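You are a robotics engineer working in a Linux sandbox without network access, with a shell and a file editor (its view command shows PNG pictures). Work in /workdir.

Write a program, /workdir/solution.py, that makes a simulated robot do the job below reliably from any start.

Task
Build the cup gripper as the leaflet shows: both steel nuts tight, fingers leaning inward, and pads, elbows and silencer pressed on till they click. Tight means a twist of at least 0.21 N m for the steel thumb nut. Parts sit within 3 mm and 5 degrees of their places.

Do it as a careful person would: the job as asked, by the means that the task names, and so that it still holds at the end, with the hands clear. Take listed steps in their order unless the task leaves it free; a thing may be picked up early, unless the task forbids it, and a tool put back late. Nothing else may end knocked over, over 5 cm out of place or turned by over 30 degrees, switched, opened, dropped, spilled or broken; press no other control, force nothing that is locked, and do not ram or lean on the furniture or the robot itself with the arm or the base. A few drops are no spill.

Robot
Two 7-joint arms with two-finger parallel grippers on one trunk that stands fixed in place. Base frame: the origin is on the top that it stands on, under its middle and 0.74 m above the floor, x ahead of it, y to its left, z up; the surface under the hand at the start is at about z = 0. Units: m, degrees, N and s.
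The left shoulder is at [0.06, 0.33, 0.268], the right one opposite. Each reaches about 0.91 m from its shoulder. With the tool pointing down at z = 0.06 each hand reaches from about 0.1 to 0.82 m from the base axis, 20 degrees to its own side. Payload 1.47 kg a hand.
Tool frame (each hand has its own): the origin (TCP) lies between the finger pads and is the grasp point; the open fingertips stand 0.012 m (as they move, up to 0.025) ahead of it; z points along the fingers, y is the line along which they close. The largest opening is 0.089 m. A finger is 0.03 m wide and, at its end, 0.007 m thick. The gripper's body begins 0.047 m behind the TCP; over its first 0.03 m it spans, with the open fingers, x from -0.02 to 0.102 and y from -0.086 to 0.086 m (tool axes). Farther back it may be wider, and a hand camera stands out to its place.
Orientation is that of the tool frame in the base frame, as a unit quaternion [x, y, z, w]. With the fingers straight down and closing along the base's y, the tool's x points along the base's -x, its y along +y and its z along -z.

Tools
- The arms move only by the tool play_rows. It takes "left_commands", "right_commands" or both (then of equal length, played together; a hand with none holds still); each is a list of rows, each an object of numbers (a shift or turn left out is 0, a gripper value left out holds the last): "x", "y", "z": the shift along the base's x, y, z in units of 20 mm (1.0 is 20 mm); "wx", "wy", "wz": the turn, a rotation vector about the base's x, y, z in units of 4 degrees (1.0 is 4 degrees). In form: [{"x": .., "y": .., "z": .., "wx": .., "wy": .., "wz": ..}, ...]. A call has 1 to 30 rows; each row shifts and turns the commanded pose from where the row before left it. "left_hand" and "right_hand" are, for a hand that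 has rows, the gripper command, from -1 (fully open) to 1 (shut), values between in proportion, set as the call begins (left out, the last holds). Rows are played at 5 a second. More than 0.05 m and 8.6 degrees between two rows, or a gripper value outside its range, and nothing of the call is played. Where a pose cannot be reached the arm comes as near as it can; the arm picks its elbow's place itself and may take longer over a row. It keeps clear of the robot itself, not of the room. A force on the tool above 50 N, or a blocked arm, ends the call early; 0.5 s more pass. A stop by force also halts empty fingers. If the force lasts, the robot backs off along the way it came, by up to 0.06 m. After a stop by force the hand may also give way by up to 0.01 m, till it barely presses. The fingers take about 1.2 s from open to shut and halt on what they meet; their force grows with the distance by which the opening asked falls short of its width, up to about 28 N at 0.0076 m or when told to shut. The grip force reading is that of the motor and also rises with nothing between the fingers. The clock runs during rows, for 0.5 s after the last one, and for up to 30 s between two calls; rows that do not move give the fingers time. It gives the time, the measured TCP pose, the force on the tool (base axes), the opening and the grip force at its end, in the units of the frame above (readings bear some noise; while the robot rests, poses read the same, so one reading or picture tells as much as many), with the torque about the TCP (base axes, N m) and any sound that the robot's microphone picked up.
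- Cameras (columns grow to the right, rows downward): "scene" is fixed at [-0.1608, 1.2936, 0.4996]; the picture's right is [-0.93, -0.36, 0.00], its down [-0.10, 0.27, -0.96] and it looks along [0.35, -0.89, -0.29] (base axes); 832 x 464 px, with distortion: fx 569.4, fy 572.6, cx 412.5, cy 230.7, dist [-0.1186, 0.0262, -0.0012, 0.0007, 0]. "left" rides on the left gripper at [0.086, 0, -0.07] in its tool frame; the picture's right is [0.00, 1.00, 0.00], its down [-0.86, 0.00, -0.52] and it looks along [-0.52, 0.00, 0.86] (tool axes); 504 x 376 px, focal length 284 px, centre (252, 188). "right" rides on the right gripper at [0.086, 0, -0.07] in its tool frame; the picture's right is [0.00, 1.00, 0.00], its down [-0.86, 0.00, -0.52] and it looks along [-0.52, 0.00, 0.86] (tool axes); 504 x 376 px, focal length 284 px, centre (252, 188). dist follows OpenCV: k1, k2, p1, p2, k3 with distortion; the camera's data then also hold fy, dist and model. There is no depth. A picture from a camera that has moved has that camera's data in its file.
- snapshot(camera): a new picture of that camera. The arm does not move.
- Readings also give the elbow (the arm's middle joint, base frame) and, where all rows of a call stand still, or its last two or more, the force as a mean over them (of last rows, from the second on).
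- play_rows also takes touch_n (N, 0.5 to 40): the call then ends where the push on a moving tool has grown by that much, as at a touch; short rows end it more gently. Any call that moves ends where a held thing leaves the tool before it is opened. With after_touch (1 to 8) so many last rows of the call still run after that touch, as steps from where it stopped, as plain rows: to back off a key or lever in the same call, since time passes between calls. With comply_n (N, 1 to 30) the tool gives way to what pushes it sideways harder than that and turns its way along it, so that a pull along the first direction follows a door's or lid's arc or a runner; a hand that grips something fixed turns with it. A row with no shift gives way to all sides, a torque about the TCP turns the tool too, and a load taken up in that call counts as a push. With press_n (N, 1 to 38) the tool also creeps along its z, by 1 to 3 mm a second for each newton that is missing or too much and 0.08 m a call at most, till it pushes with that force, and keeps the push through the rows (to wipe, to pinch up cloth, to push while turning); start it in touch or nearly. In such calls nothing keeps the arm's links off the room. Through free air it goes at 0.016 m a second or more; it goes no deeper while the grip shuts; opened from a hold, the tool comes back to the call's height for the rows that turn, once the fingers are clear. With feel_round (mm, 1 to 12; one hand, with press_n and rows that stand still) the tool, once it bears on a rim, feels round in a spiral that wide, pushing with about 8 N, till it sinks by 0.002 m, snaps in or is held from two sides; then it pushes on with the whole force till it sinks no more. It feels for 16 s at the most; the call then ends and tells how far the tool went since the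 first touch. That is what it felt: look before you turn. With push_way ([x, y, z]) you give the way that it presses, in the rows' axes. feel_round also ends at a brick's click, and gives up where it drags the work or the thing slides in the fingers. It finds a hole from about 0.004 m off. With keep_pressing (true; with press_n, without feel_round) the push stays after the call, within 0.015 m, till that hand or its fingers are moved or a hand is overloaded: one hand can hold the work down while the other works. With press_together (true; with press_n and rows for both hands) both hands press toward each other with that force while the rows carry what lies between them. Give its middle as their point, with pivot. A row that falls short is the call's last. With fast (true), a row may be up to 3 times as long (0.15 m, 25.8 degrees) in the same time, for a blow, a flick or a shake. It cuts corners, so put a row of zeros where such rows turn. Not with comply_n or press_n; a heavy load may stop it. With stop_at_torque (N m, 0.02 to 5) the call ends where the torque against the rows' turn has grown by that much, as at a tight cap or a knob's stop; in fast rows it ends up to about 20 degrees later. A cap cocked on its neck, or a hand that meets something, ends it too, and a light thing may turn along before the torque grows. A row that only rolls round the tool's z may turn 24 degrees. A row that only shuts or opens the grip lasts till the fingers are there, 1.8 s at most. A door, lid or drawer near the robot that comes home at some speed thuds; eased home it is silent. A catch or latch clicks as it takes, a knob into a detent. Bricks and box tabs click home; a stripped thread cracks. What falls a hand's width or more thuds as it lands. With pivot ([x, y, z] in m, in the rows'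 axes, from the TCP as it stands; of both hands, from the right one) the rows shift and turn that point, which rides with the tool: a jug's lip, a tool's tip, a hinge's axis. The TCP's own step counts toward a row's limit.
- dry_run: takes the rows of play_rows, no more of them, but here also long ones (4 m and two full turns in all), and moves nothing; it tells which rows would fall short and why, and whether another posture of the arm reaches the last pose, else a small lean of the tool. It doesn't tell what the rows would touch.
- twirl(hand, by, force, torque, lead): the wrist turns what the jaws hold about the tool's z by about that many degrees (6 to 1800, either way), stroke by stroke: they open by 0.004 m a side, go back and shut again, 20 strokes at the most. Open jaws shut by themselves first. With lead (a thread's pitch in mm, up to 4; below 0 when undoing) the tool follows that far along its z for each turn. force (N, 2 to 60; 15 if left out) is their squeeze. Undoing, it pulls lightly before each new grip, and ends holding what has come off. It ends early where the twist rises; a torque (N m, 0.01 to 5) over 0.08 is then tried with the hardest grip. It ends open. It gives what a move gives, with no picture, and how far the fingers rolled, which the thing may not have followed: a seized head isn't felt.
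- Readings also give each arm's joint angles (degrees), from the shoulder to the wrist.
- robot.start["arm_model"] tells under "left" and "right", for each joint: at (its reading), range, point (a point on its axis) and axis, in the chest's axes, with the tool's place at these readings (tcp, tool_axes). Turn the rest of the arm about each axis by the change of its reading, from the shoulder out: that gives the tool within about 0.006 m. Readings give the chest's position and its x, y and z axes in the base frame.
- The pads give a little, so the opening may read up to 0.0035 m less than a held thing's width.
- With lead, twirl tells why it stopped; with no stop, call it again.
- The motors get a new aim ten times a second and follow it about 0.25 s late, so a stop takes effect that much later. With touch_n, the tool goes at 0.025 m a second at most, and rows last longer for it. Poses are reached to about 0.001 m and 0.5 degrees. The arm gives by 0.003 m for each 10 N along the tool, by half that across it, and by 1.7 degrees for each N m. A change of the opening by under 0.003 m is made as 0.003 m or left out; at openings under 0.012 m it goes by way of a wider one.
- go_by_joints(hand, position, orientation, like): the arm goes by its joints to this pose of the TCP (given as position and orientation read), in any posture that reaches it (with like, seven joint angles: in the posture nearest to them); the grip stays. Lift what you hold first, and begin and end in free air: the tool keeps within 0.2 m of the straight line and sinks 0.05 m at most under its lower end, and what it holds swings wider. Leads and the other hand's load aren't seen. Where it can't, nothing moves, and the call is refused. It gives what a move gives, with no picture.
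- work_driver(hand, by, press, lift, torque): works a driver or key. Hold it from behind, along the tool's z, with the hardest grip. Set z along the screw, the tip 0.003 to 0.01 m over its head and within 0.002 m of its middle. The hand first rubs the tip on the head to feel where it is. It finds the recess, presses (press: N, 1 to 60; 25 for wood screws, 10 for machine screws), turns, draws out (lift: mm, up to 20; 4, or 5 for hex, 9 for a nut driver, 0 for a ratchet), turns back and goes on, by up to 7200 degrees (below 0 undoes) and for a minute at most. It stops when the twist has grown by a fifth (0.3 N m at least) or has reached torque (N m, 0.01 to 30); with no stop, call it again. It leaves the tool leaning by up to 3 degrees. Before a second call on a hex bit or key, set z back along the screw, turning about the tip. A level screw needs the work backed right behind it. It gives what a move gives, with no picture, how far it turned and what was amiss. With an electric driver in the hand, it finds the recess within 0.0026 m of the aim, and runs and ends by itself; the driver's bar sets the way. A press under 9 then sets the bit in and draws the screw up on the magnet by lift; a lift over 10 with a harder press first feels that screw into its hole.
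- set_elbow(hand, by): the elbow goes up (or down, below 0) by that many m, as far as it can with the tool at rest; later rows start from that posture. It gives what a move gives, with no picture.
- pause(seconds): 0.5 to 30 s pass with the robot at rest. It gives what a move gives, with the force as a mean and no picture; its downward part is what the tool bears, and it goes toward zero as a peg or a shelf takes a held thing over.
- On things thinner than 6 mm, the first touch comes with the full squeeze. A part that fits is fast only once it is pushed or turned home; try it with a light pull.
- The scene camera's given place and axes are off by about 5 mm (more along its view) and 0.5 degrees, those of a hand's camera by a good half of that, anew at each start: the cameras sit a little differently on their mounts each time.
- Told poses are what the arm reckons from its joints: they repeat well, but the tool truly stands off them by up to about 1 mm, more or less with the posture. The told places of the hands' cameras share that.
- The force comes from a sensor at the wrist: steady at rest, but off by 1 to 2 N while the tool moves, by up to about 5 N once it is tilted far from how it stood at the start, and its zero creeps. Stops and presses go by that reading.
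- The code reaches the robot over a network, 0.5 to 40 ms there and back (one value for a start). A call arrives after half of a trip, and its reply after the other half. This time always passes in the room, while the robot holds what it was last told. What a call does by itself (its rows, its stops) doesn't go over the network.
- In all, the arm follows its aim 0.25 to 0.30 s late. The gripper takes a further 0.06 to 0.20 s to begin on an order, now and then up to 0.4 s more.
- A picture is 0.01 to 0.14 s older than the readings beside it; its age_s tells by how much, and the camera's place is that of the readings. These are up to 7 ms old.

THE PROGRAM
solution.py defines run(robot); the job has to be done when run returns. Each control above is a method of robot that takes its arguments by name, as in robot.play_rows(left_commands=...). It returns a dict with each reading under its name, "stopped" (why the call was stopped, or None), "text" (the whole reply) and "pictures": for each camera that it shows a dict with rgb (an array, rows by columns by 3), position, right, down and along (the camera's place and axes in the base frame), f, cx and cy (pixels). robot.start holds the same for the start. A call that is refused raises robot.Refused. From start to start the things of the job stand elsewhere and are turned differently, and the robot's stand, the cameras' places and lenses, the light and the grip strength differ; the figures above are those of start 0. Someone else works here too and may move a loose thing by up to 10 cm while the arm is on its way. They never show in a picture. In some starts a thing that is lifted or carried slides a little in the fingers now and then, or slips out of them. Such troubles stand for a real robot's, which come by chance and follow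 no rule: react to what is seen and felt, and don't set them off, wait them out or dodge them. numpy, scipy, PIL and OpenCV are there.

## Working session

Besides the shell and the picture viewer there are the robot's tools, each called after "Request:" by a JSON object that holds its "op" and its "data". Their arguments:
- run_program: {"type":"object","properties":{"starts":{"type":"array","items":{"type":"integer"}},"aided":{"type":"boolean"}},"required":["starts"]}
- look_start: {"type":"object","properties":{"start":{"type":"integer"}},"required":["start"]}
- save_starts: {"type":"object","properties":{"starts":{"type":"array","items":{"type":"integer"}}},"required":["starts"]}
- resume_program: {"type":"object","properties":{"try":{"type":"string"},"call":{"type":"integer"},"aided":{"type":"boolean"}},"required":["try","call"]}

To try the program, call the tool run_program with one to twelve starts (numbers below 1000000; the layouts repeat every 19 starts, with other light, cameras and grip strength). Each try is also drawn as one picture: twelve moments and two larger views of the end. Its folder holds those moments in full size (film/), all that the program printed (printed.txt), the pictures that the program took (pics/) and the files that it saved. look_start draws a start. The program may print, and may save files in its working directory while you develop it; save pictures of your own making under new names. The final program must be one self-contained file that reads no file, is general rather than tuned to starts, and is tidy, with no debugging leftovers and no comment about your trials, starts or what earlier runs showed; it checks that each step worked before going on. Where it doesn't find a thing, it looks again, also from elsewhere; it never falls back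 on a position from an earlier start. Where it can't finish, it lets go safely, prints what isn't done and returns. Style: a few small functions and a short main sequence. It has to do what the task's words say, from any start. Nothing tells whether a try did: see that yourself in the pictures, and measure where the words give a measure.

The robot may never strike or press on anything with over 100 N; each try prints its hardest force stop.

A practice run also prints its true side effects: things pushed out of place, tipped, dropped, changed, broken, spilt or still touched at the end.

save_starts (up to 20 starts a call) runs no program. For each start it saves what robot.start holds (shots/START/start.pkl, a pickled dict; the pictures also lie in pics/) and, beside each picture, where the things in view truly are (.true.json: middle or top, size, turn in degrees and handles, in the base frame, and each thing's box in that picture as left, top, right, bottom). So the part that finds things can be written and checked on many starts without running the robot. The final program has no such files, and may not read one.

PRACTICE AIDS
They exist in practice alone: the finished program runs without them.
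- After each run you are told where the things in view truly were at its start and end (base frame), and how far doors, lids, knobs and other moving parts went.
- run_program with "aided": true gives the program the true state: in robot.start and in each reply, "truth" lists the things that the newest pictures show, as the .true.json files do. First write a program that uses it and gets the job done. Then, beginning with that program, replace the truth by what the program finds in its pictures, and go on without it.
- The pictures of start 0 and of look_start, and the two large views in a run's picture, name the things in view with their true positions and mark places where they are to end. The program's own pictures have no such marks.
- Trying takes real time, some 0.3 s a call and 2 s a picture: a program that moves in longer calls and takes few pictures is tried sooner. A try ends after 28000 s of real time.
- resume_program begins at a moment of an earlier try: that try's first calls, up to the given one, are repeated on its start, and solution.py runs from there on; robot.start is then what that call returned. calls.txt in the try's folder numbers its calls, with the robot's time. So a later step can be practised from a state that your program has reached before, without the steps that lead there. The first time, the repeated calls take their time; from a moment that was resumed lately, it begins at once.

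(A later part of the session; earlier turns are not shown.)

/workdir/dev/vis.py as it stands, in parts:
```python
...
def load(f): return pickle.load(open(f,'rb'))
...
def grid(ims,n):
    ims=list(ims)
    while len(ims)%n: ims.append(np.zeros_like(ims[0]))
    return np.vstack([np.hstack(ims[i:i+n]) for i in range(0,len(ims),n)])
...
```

Request:
{"op": "run_program", "data": {"starts": [2,0], "aided": true}}

```text
start 2: the program ran to its end; ended at 65 s after 43 calls; force stops 0; side effects: none; picture: runs/008_start2/film.png
truly, at the start (base frame, m): wedge piston middle [0.317, -0.025, 0.024], turned 110.0 degrees; sliding jaw middle [0.319, -0.76, 0.021], turned -14.0 degrees; cup finger middle [0.44, -0.57, 0.038], turned 93.0 degrees; sliding jaw middle [0.103, -0.55, 0.021], turned -139.0 degrees; cup finger middle [0.243, -0.573, 0.038], turned 72.0 degrees; guide cover middle [0.406, -0.255, 0.006], turned -80.0 degrees; finger pad middle [0.138, -0.671, 0.013], turned -157.0 degrees; finger pad middle [0.376, -0.626, 0.013], turned 67.0 degrees; air elbow middle [0.117, -0.195, 0.007], turned -42.0 degrees; steel thumb nut middle [0.13, -0.479, 0.011], turned 18.0 degrees; air elbow middle [0.456, -0.085, 0.007], turned -97.0 degrees; air silencer middle [0.183, -0.132, 0.01], turned 100.0 degrees; cavity half middle [0.437, 0.086, 0.044], turned -90.0 degrees; cavity half middle [0.342, 0.086, 0.044], turned -90.0 degrees; cavity half middle [0.437, 0.162, 0.044], turned 90.0 degrees; cavity half middle [0.342, 0.162, 0.044], turned 90.0 degrees
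truly, at the end (base frame, m): wedge piston middle [0.317, -0.025, 0.024], turned 110.0 degrees; sliding jaw middle [0.319, -0.76, 0.021], turned -14.0 degrees; cup finger middle [0.44, -0.57, 0.038], turned 93.0 degrees; sliding jaw middle [0.103, -0.55, 0.021], turned -139.0 degrees; cup finger middle [0.243, -0.573, 0.038], turned 72.0 degrees; guide cover middle [0.406, -0.255, 0.006], turned -80.0 degrees; finger pad middle [0.138, -0.671, 0.013], turned -157.0 degrees; finger pad middle [0.376, -0.626, 0.013], turned 67.0 degrees; steel thumb nut middle [0.189, -0.289, 0.011], turned -146.0 degrees; air elbow middle [0.117, -0.195, 0.007], turned -42.0 degrees; steel thumb nut middle [0.13, -0.479, 0.011], turned 18.0 degrees; air elbow middle [0.456, -0.085, 0.007], turned -97.0 degrees; air silencer middle [0.183, -0.132, 0.01], turned 100.0 degrees; core pin middle [0.407, 0.375, 0.072], turned -90.0 degrees; core pin middle [0.407, 0.325, 0.072], turned -90.0 degrees; mould base middle [0.282, 0.35, 0.082], turned -90.0 degrees
left [ 5.6000e-01 -3.8450e+01  3.4000e-01 -1.4155e+02  0.0000e+00  1.1000e-01] [29.4, 18.7, 11.7, 74.8, -3.7, 86.9, -139.3] 
left [ 0.36 50.    0.34  0.   -0.    0.  ] [-21.3, -25.5, -22.6, 120.9, -9.4, 82.9, 9.3] 
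right [  0.4  -88.84   0.34 -91.16   0.11  -0.  ] [-86.2, -15.3, -2.2, 114.2, -0.6, 81.0, 91.8] 
right [  0.36 -50.     0.34   0.     0.     0.  ] [-54.8, -23.0, 3.9, 121.0, 1.3, 82.0, -1.3] 
left [ 0.4  50.    0.31  0.   11.49 -9.64] [-22.8, -29.8, -22.2, 133.5, -14.5, 60.0, 11.9] 
left [  0.4   18.     0.31   0.     4.64 -14.27] [-6.0, -28.0, -10.0, 134.2, -6.3, 58.3, 5.2] 
left [  0.4  -14.     0.31   0.    -3.63 -14.55] [10.8, -27.1, 2.7, 133.6, 1.7, 58.8, -1.4] 
left [  0.42 -44.     0.31   0.   -10.42 -10.79] [26.1, -24.3, 15.1, 130.9, 8.4, 57.7, -6.5] 
left [  0.42 -72.     0.31   0.   -14.27  -4.64] [41.0, -26.2, 25.9, 130.2, 14.8, 59.5, -12.3] 
left [   0.36  -70.      0.31 -140.      7.5    12.99] [59.0, -13.0, 4.6, 115.6, 9.5, 89.8, -147.4] 
left [   0.34  -38.      0.31 -140.     -0.52   14.99] [43.7, -17.2, -10.1, 119.6, 5.9, 89.5, -144.2] 
left [   0.34   -5.      0.31 -140.     -8.6    12.29] [31.0, -19.2, -27.1, 119.5, 1.4, 89.2, -139.2] 
left [   0.34   30.      0.31 -140.    -14.1     5.13] [14.1, -24.0, -41.0, 119.6, -4.9, 89.3, -132.7] 
left [ 0.36 50.    0.34  0.   -0.    0.  ] [-24.1, -25.0, -20.3, 121.1, -8.4, 82.3, 8.7] 
right [  0.4  -50.     0.31   0.   -11.49  -9.64] [-55.6, -27.5, 4.7, 134.0, 3.0, 58.4, -2.4] 
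right [  0.4  -18.     0.31   0.    -4.64 -14.27] [-38.6, -28.8, 17.1, 133.8, 10.6, 59.2, -8.9] 
right [  0.4   14.     0.31   0.     3.63 -14.55] [-20.8, -31.5, 28.2, 133.2, 19.0, 61.2, -15.8] 
right [  0.42  44.     0.31   0.    10.42 -10.79] [-4.8, -31.8, 39.5, 129.8, 25.9, 62.2, -20.5] 
right [ 0.42 72.    0.31  0.   14.27 -4.64] [12.8, -37.1, 46.6, 129.0, 32.7, 66.0, -26.1] 
right [  0.36  70.     0.31 140.    -7.5   12.99] [35.5, -14.0, 25.4, 115.2, 13.1, 91.0, -152.0] 
right [  0.34  38.     0.31 140.     0.52  14.99] [19.1, -17.3, 11.0, 119.4, 10.8, 90.4, -149.6] 
right [  0.34   5.     0.31 140.     8.6   12.29] [5.1, -16.9, -5.3, 119.3, 7.1, 89.8, -146.0] 
right [  0.34 -30.     0.31 140.    14.1    5.13] [-10.0, -18.4, -22.1, 119.6, 2.7, 89.3, -140.6] 
right [  0.36 -50.     0.34   0.     0.     0.  ] [-40.9, -23.2, -7.2, 121.2, -2.9, 81.9, 2.9]

start 0: the program ran to its end; ended at 65 s after 43 calls; force stops 0; side effects: none; picture: runs/008_start0/film.png
truly, at the start (base frame, m): wedge piston middle [0.397, 0.438, 0.024], turned -155.0 degrees; cup finger middle [0.395, -0.035, 0.038], turned 47.0 degrees; sliding jaw middle [0.445, -0.237, 0.021], turned 122.0 degrees; cup finger middle [0.15, 0.24, 0.038], turned 120.0 degrees; guide cover middle [0.391, 0.18, 0.006], turned 91.0 degrees; finger pad middle [0.45, -0.155, 0.013], turned -9.0 degrees; finger pad middle [0.07, -0.155, 0.013], turned 40.0 degrees; steel thumb nut middle [0.286, -0.097, 0.011], turned 131.0 degrees; air elbow middle [0.194, 0.233, 0.007], turned 171.0 degrees; steel thumb nut middle [0.354, -0.102, 0.011], turned -20.0 degrees; air elbow middle [0.483, 0.407, 0.007], turned -142.0 degrees; air silencer middle [0.308, 0.433, 0.01], turned -114.0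 degrees; cavity half middle [0.437, 0.586, 0.044], turned -90.0 degrees; gripper leaflet middle [0.592, 0.116, 0.133], turned -89.0 degrees; cavity half middle [0.342, 0.586, 0.044], turned -90.0 degrees; cavity half middle [0.437, 0.662, 0.044], turned 90.0 degrees
truly, at the end (base frame, m): wedge piston middle [0.397, 0.438, 0.024], turned -155.0 degrees; cup finger middle [0.395, -0.035, 0.038], turned 47.0 degrees; sliding jaw middle [0.445, -0.237, 0.021], turned 122.0 degrees; cup finger middle [0.15, 0.24, 0.038], turned 120.0 degrees; guide cover middle [0.391, 0.18, 0.006], turned 91.0 degrees; finger pad middle [0.45, -0.155, 0.013], turned -9.0 degrees; finger pad middle [0.07, -0.155, 0.013], turned 40.0 degrees; steel thumb nut middle [0.286, -0.097, 0.011], turned 131.0 degrees; air elbow middle [0.194, 0.233, 0.007], turned 171.0 degrees; steel thumb nut middle [0.354, -0.102, 0.011], turned -20.0 degrees; air elbow middle [0.483, 0.407, 0.007], turned -142.0 degrees; air silencer middle [0.308, 0.433, 0.01], turned -114.0 degrees; cavity half middle [0.342, 0.586, 0.044], turned -90.0 degrees; cavity half middle [0.342, 0.662, 0.044], turned 90.0 degrees; cavity half middle [0.437, 0.586, 0.044], turned -90.0 degrees; sprue bush middle [0.252, 0.675, 0.015], turned -90.0 degrees
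left [  0.41  25.47   0.34 154.53   0.    -0.  ] [-45.5, -14.3, 17.3, 112.7, 4.3, 81.0, 150.7] 
left [ 0.36 50.    0.34  0.   -0.    0.  ] [-33.7, -23.8, -13.0, 121.0, -5.0, 82.2, 5.1] 
right [  0.54  34.35   0.34 145.65   0.    -0.  ] [9.1, 14.9, 30.5, 82.0, -7.5, 85.1, -140.6] 
right [  0.36 -50.     0.34   0.     0.     0.  ] [-42.0, -23.1, -6.4, 120.9, -2.5, 82.1, 2.5] 
left [ 0.4  50.    0.31  0.   11.49 -9.64] [-36.2, -28.0, -11.4, 134.0, -7.4, 58.7, 6.1] 
left [  0.4   18.     0.31   0.     4.64 -14.27] [-18.7, -27.2, 0.8, 133.8, 0.1, 58.4, 0.1] 
left [  0.4  -14.     0.31   0.    -3.63 -14.55] [-0.9, -28.2, 12.2, 133.9, 8.0, 58.9, -6.7] 
left [  0.42 -44.     0.31   0.   -10.42 -10.79] [13.3, -26.0, 25.9, 130.1, 14.5, 59.2, -11.6] 
left [  0.42 -72.     0.31   0.   -14.27  -4.64] [29.5, -29.3, 34.9, 129.9, 21.5, 61.1, -16.9] 
left [   0.36  -70.      0.31 -140.      7.5    12.99] [49.8, -13.1, 12.7, 115.5, 10.9, 90.1, -149.5] 
left [   0.34  -38.      0.31 -140.     -0.52   14.99] [35.0, -16.8, -2.8, 119.4, 7.7, 90.0, -146.4] 
left [   0.34   -5.      0.31 -140.     -8.6    12.29] [20.0, -18.0, -18.0, 119.7, 4.0, 89.1, -141.8] 
left [   0.34   30.      0.31 -140.    -14.1     5.13] [4.1, -20.6, -33.7, 119.1, -1.0, 89.5, -136.6] 
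left [ 0.36 50.    0.34  0.   -0.    0.  ] [-29.5, -23.8, -16.2, 120.6, -6.5, 82.7, 6.3] 
right [  0.4  -50.     0.31   0.   -11.49  -9.64] [-42.3, -27.6, -6.3, 134.1, -4.2, 58.4, 3.4] 
right [  0.4  -18.     0.31   0.    -4.64 -14.27] [-24.4, -27.4, 5.4, 133.8, 3.2, 58.5, -2.5] 
right [  0.4   14.     0.31   0.     3.63 -14.55] [-7.7, -28.9, 17.7, 133.6, 11.6, 59.6, -9.8] 
right [  0.42  44.     0.31   0.    10.42 -10.79] [6.8, -27.7, 31.1, 130.2, 17.9, 59.8, -14.1] 
right [ 0.42 72.    0.31  0.   14.27 -4.64] [23.9, -31.2, 39.2, 129.5, 24.7, 62.3, -19.8] 
right [  0.36  70.     0.31 140.    -7.5   12.99] [45.4, -13.5, 16.6, 115.5, 11.5, 90.6, -150.2] 
right [  0.34  38.     0.31 140.     0.52  14.99] [30.9, -17.0, 0.9, 119.6, 8.5, 89.8, -147.4] 
right [  0.34   5.     0.31 140.     8.6   12.29] [16.1, -17.5, -14.6, 119.5, 4.7, 89.4, -142.9] 
right [  0.34 -30.     0.31 140.    14.1    5.13] [-1.7, -19.4, -28.9, 119.2, 0.5, 89.5, -138.0] 
right [  0.36 -50.     0.34   0.     0.     0.  ] [-33.5, -23.8, -13.0, 121.0, -5.5, 82.1, 5.5]
```

```bash
cd /workdir && python - <<'E'
import sys; sys.path.insert(0,'dev')
from vis import *
for s in (2,0):
    V=load(f'runs/008_start{s}/survey.pkl')
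    print([len(v['truth']) for v in V]); print(V[3]['truth'][:2]); print(V[3]['pic'].keys())
    cv2.imwrite(f'm{1 if s==2 else 2}.png',grid([v['pic']['rgb'][::-1,::-1,::-1] for v in V],4))
E
```

```text
[16, 16, 16, 16, 16, 16, 16, 16, 16, 16, 16, 16, 16, 16, 16, 16, 16, 16]
[{'name': 'wedge piston', 'centre': [0.317, -0.025, 0.024], 'size': [0.03, 0.03, 0.048], 'yaw': 110.0, 'tilt': 0, 'foot_top_z': [0.0, 0.048]}, {'name': 'sliding jaw', 'centre': [0.319, -0.76, 0.021], 'size': [0.063, 0.03, 0.041], 'yaw': -14.0, 'tilt': 0, 'foot_top_z': [0.0, 0.041]}]
dict_keys(['position', 'right', 'down', 'along', 'f', 'cx', 'cy', 'age_s', 'rgb'])
[16, 16, 16, 15, 14, 14, 15, 16, 16, 16, 16, 16, 16, 16, 16, 16, 16, 16]
[{'name': 'wedge piston', 'centre': [0.397, 0.438, 0.024], 'size': [0.03, 0.03, 0.048], 'yaw': -155.0, 'tilt': 0, 'foot_top_z': [0.0, 0.048]}, {'name': 'sliding jaw', 'centre': [0.162, 0.008, 0.021], 'size': [0.063, 0.03, 0.041], 'yaw': 101.0, 'tilt': 0, 'foot_top_z': [0.0, 0.041]}]
dict_keys(['position', 'right', 'down', 'along', 'f', 'cx', 'cy', 'age_s', 'rgb'])
```

View /workdir/m1.png

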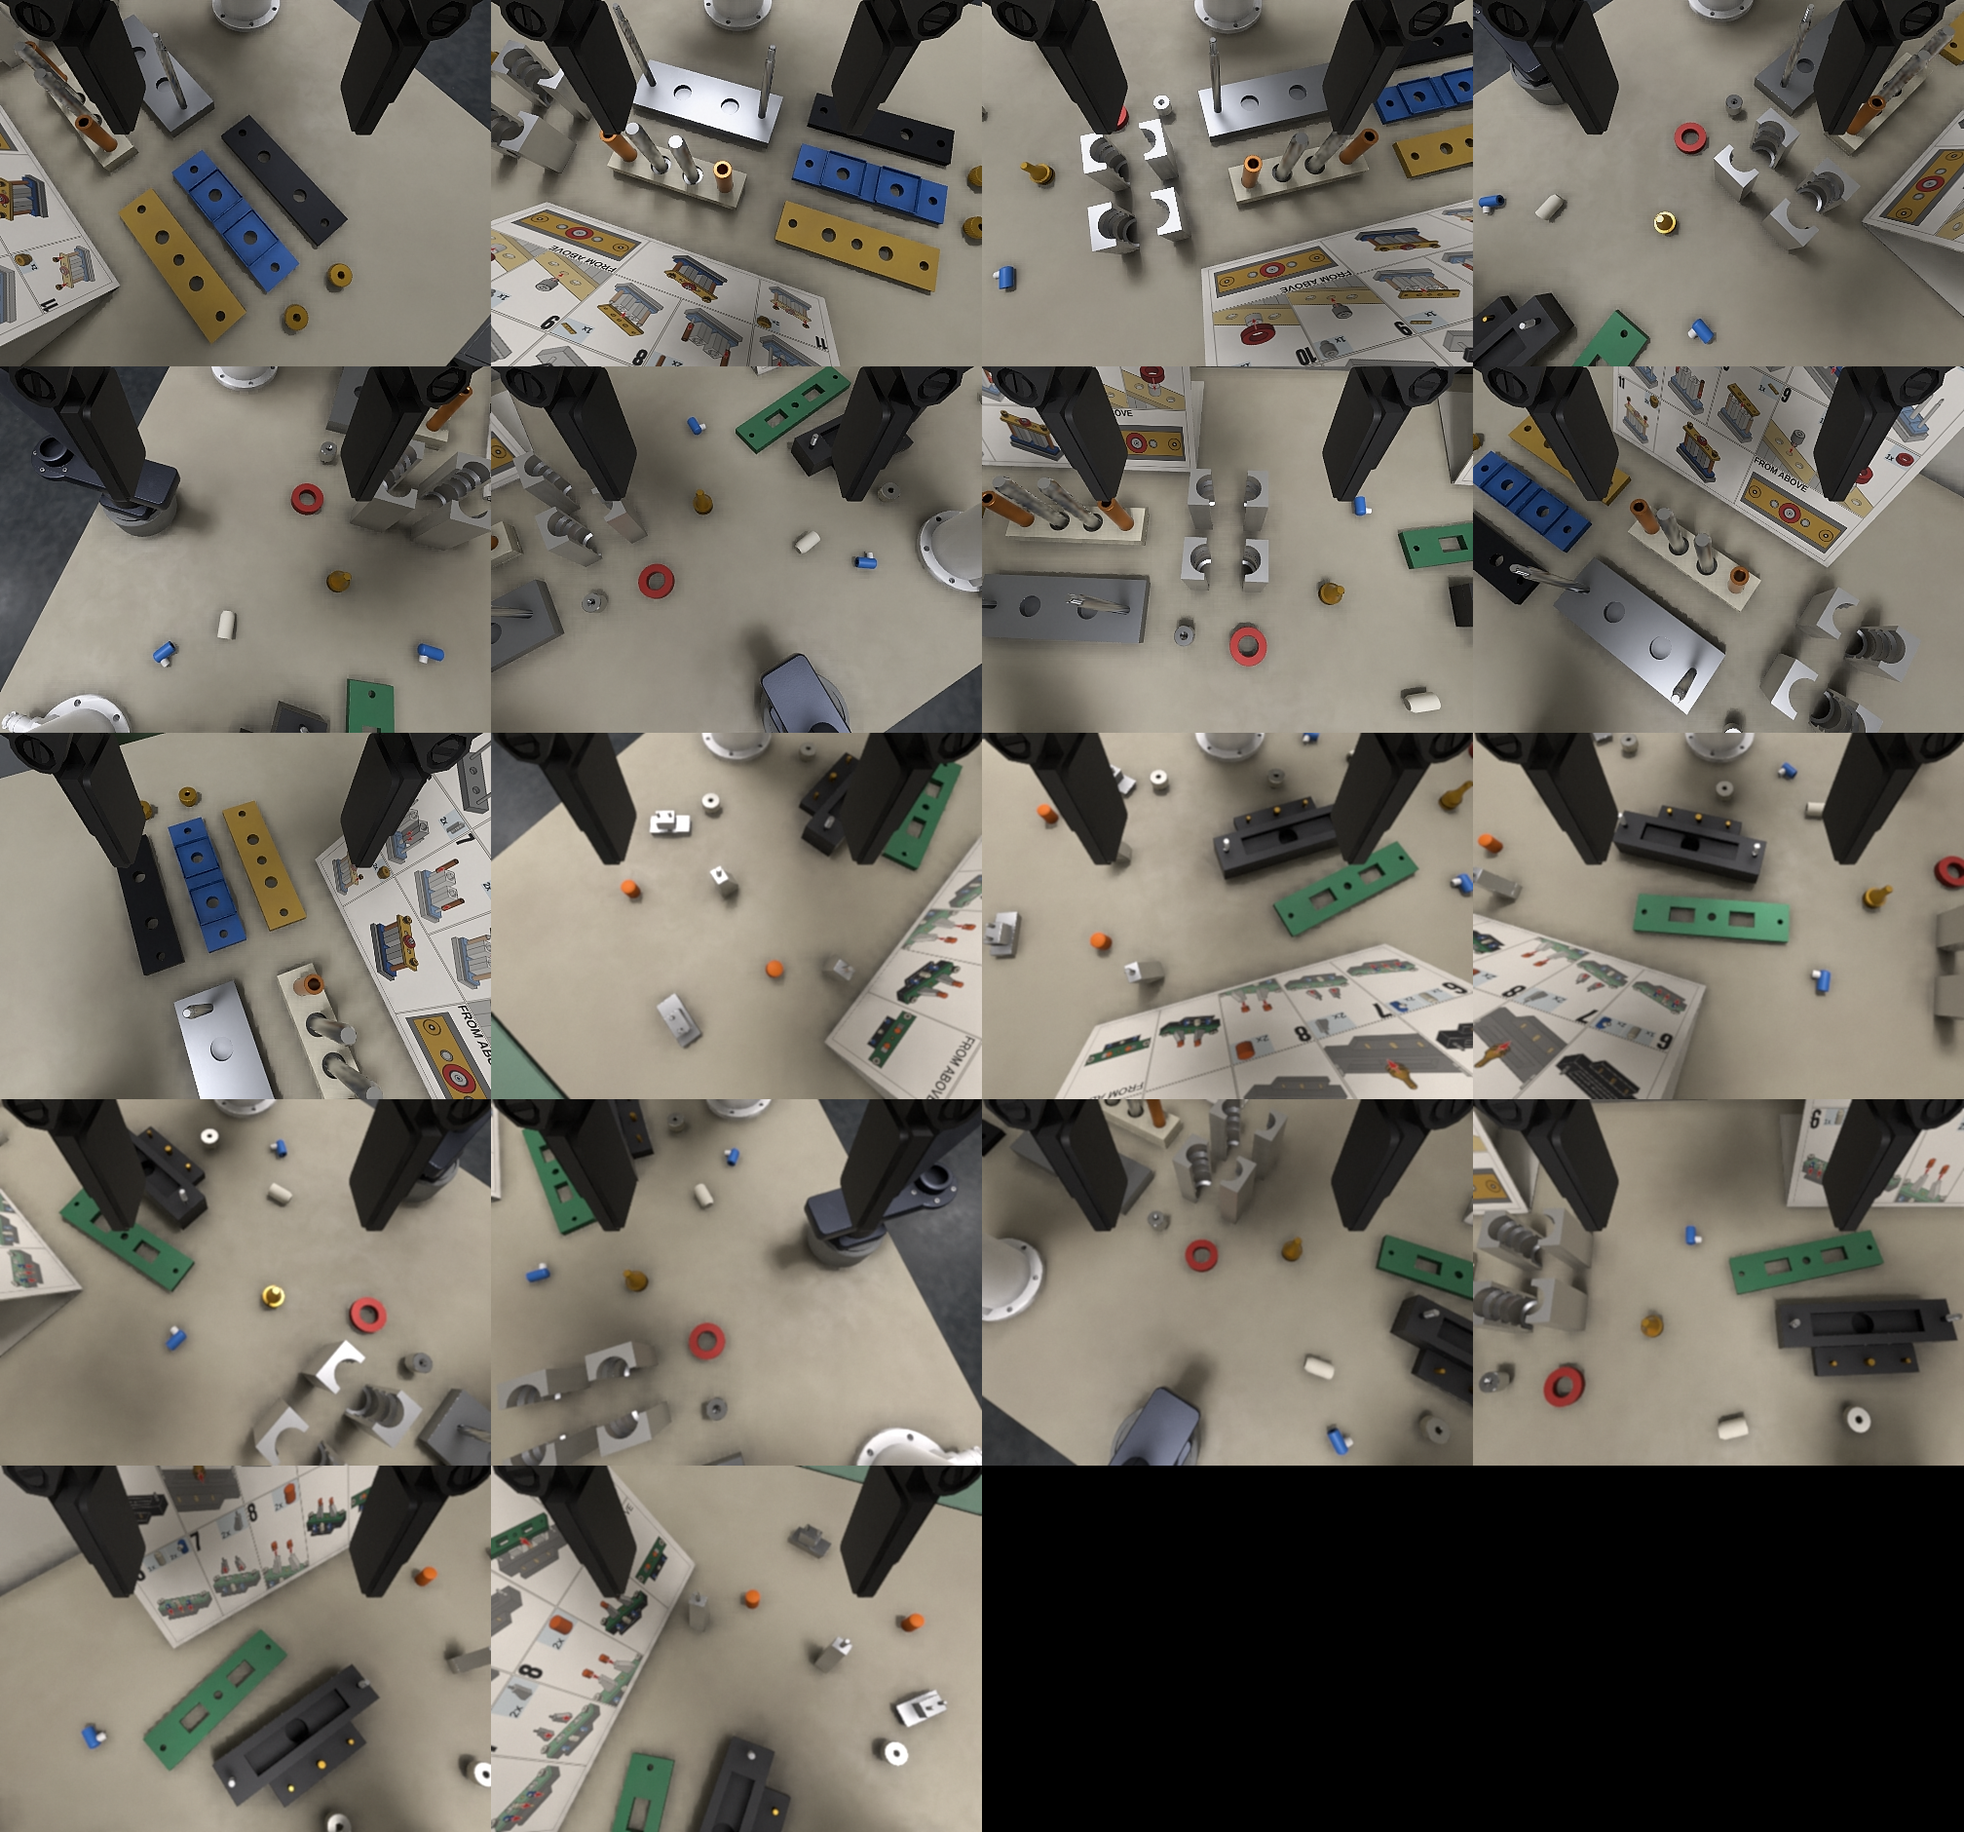

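View /workdir/m2.png

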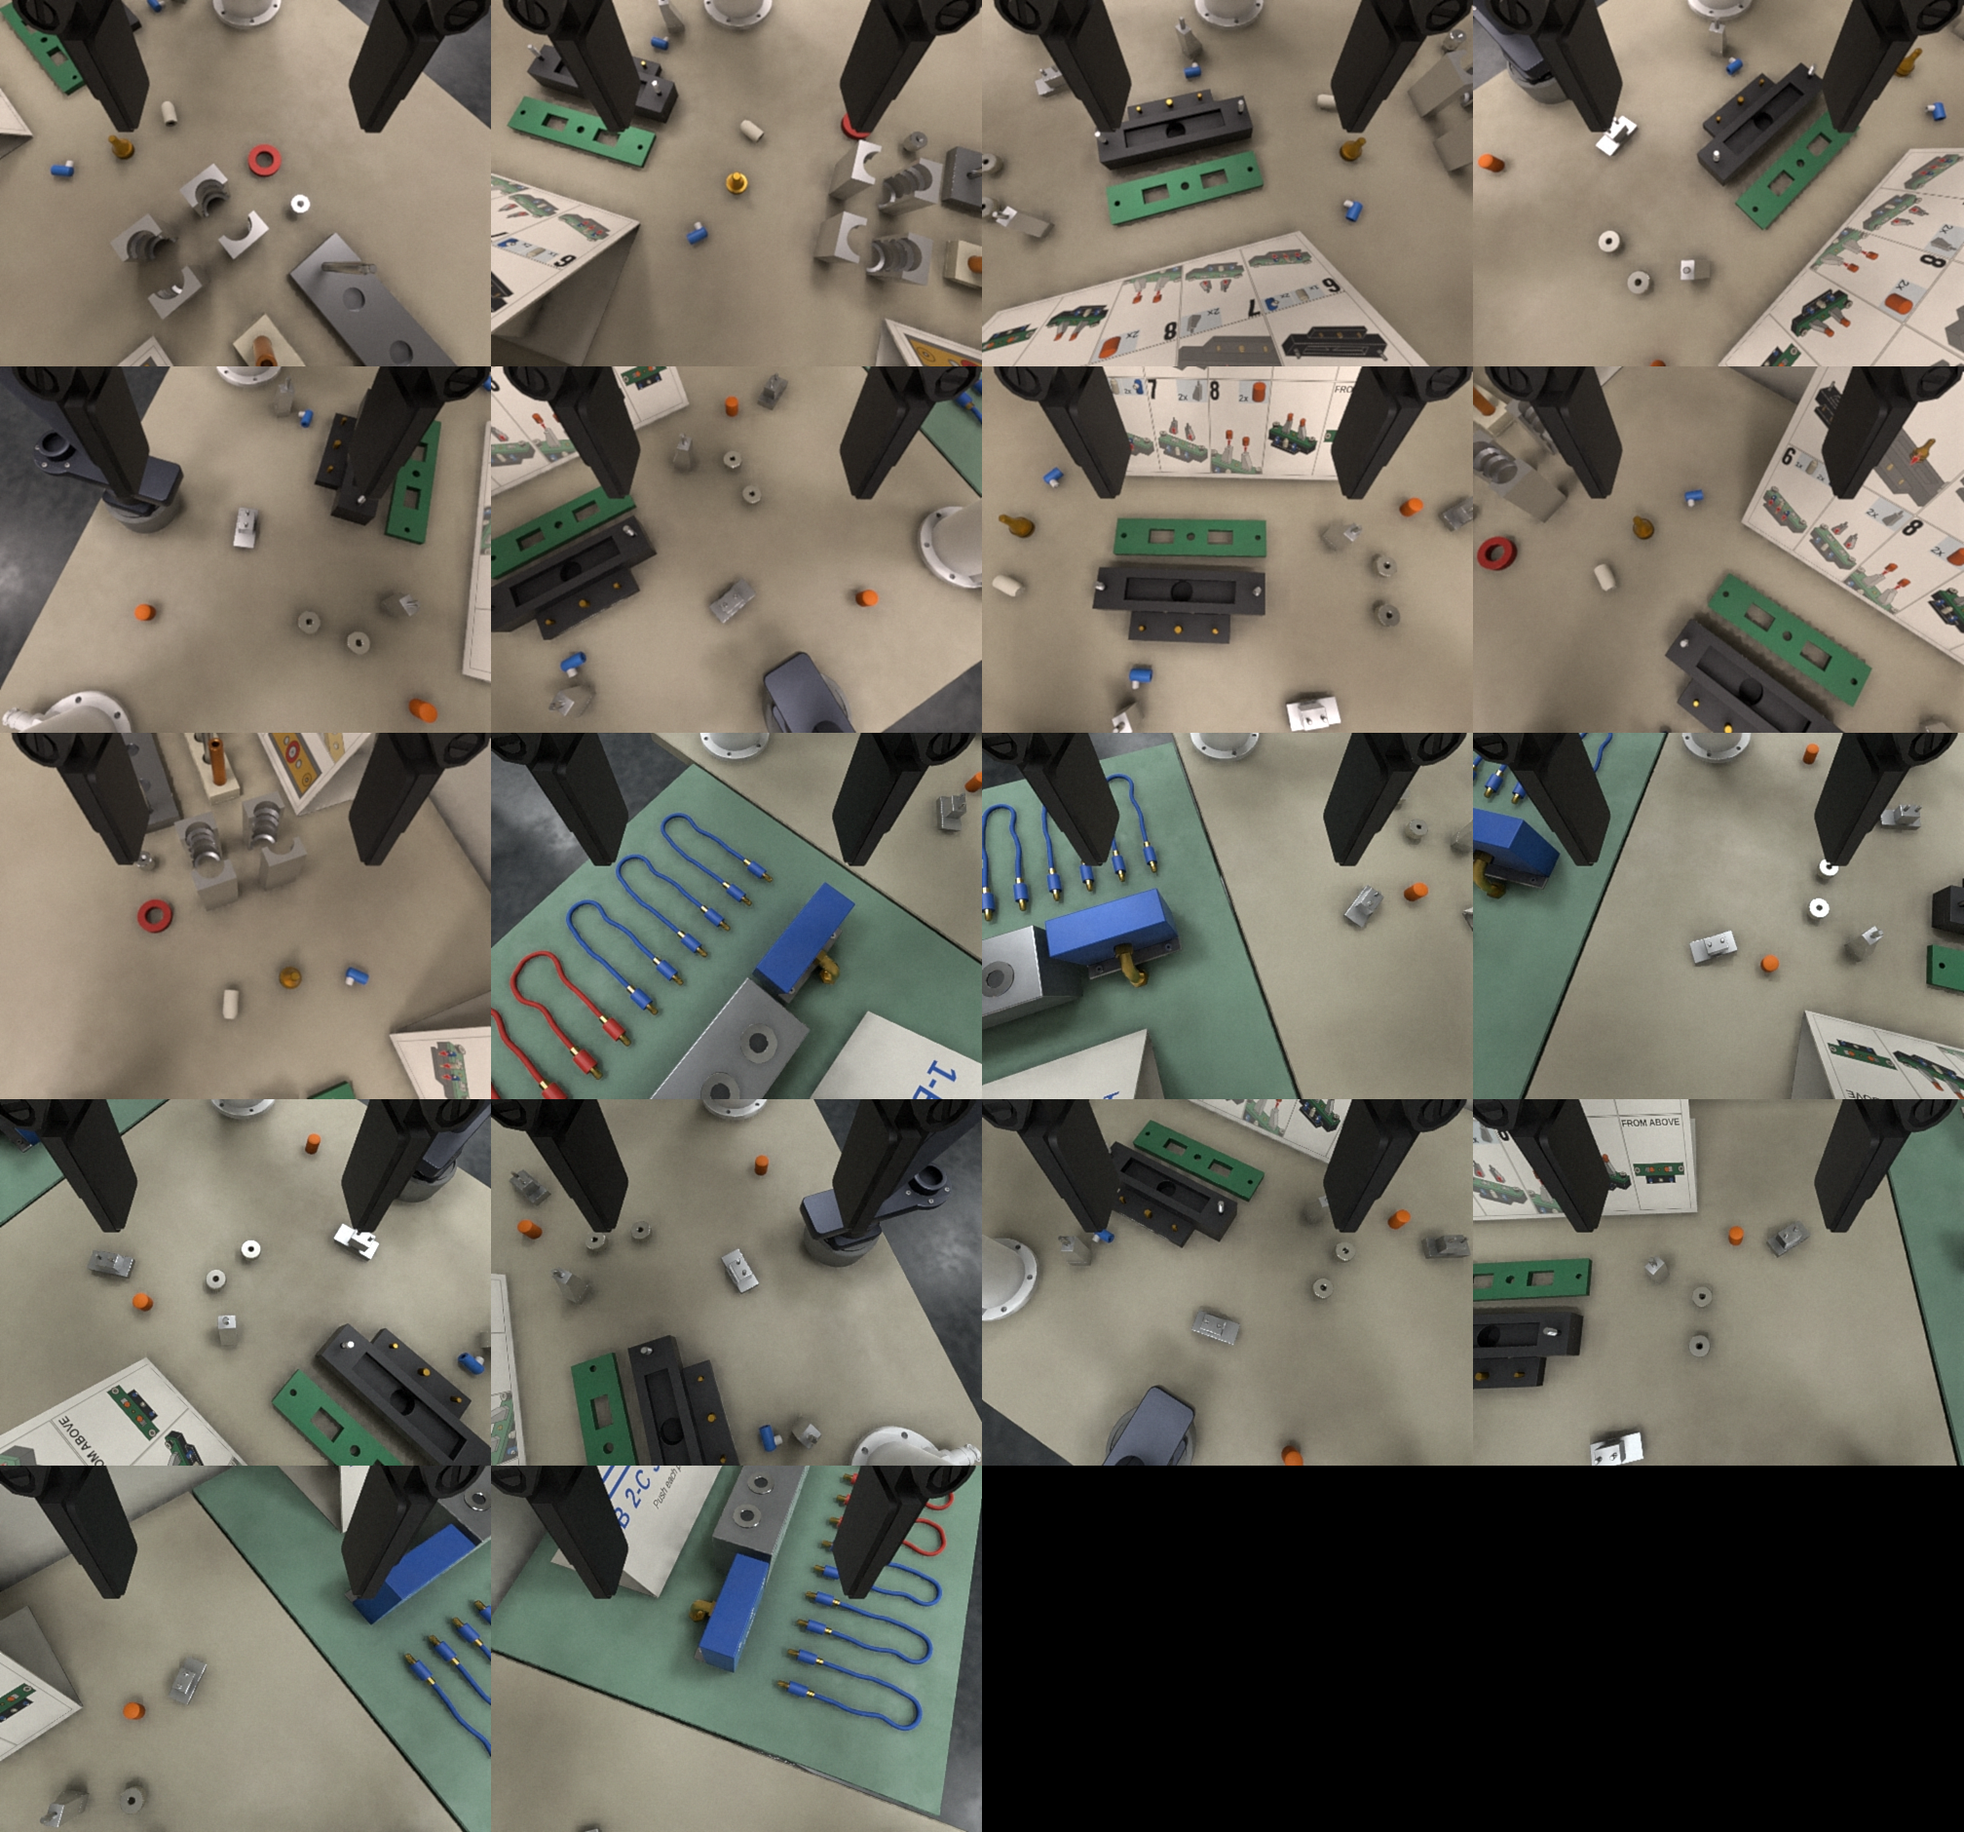

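```bash
cd /workdir && sed -i "s/; print(s.side,np.round(b,2).*$/; (e>0.003) and print('SHORT',s.side,np.round(b,2))/" dev/e6.py && cat src/a_geometry.py dev/e6.py > solution.py && tail -14 solution.py
```

```text
        for i in range(0,len(rows),30): s.state=s.robot.play_rows(**{s.side+'_commands':rows[i:i+30]})
        e=np.linalg.norm(s.pose[:3,3]-goal[:3,3]); (e>0.003) and print('SHORT',s.side,np.round(b,2))
def run(robot):
    arms=[Arm(robot,'left'),Arm(robot,'right')]; out=[]
    def park(A): A.go(A.unpolar(0.36,-50*A.inward,0.34,0))
    for A in arms:
        A.go(shifted(A.pose,[0,0,0.34-A.pose[2,3]])); park(A)
    for A in arms:
        for r,a,tw in [(0.40,-50,0),(0.40,-18,0),(0.40,14,0),(0.42,44,0),(0.42,72,0),(0.36,70,140),(0.34,38,140),(0.34,5,140),(0.34,-30,140)]:
            A.go(A.unpolar(r,a*A.inward,0.31,tw*A.inward)@spin(15,Y))
            rep=robot.snapshot(camera=A.side)
            out.append(dict(side=A.side,tool=A.pose,opening=A.state[A.side+'_opening'],pic=rep['pictures'][A.side],truth=rep.get('truth')))
        park(A)
    pickle.dump(out,open('survey.pkl','wb'))
```

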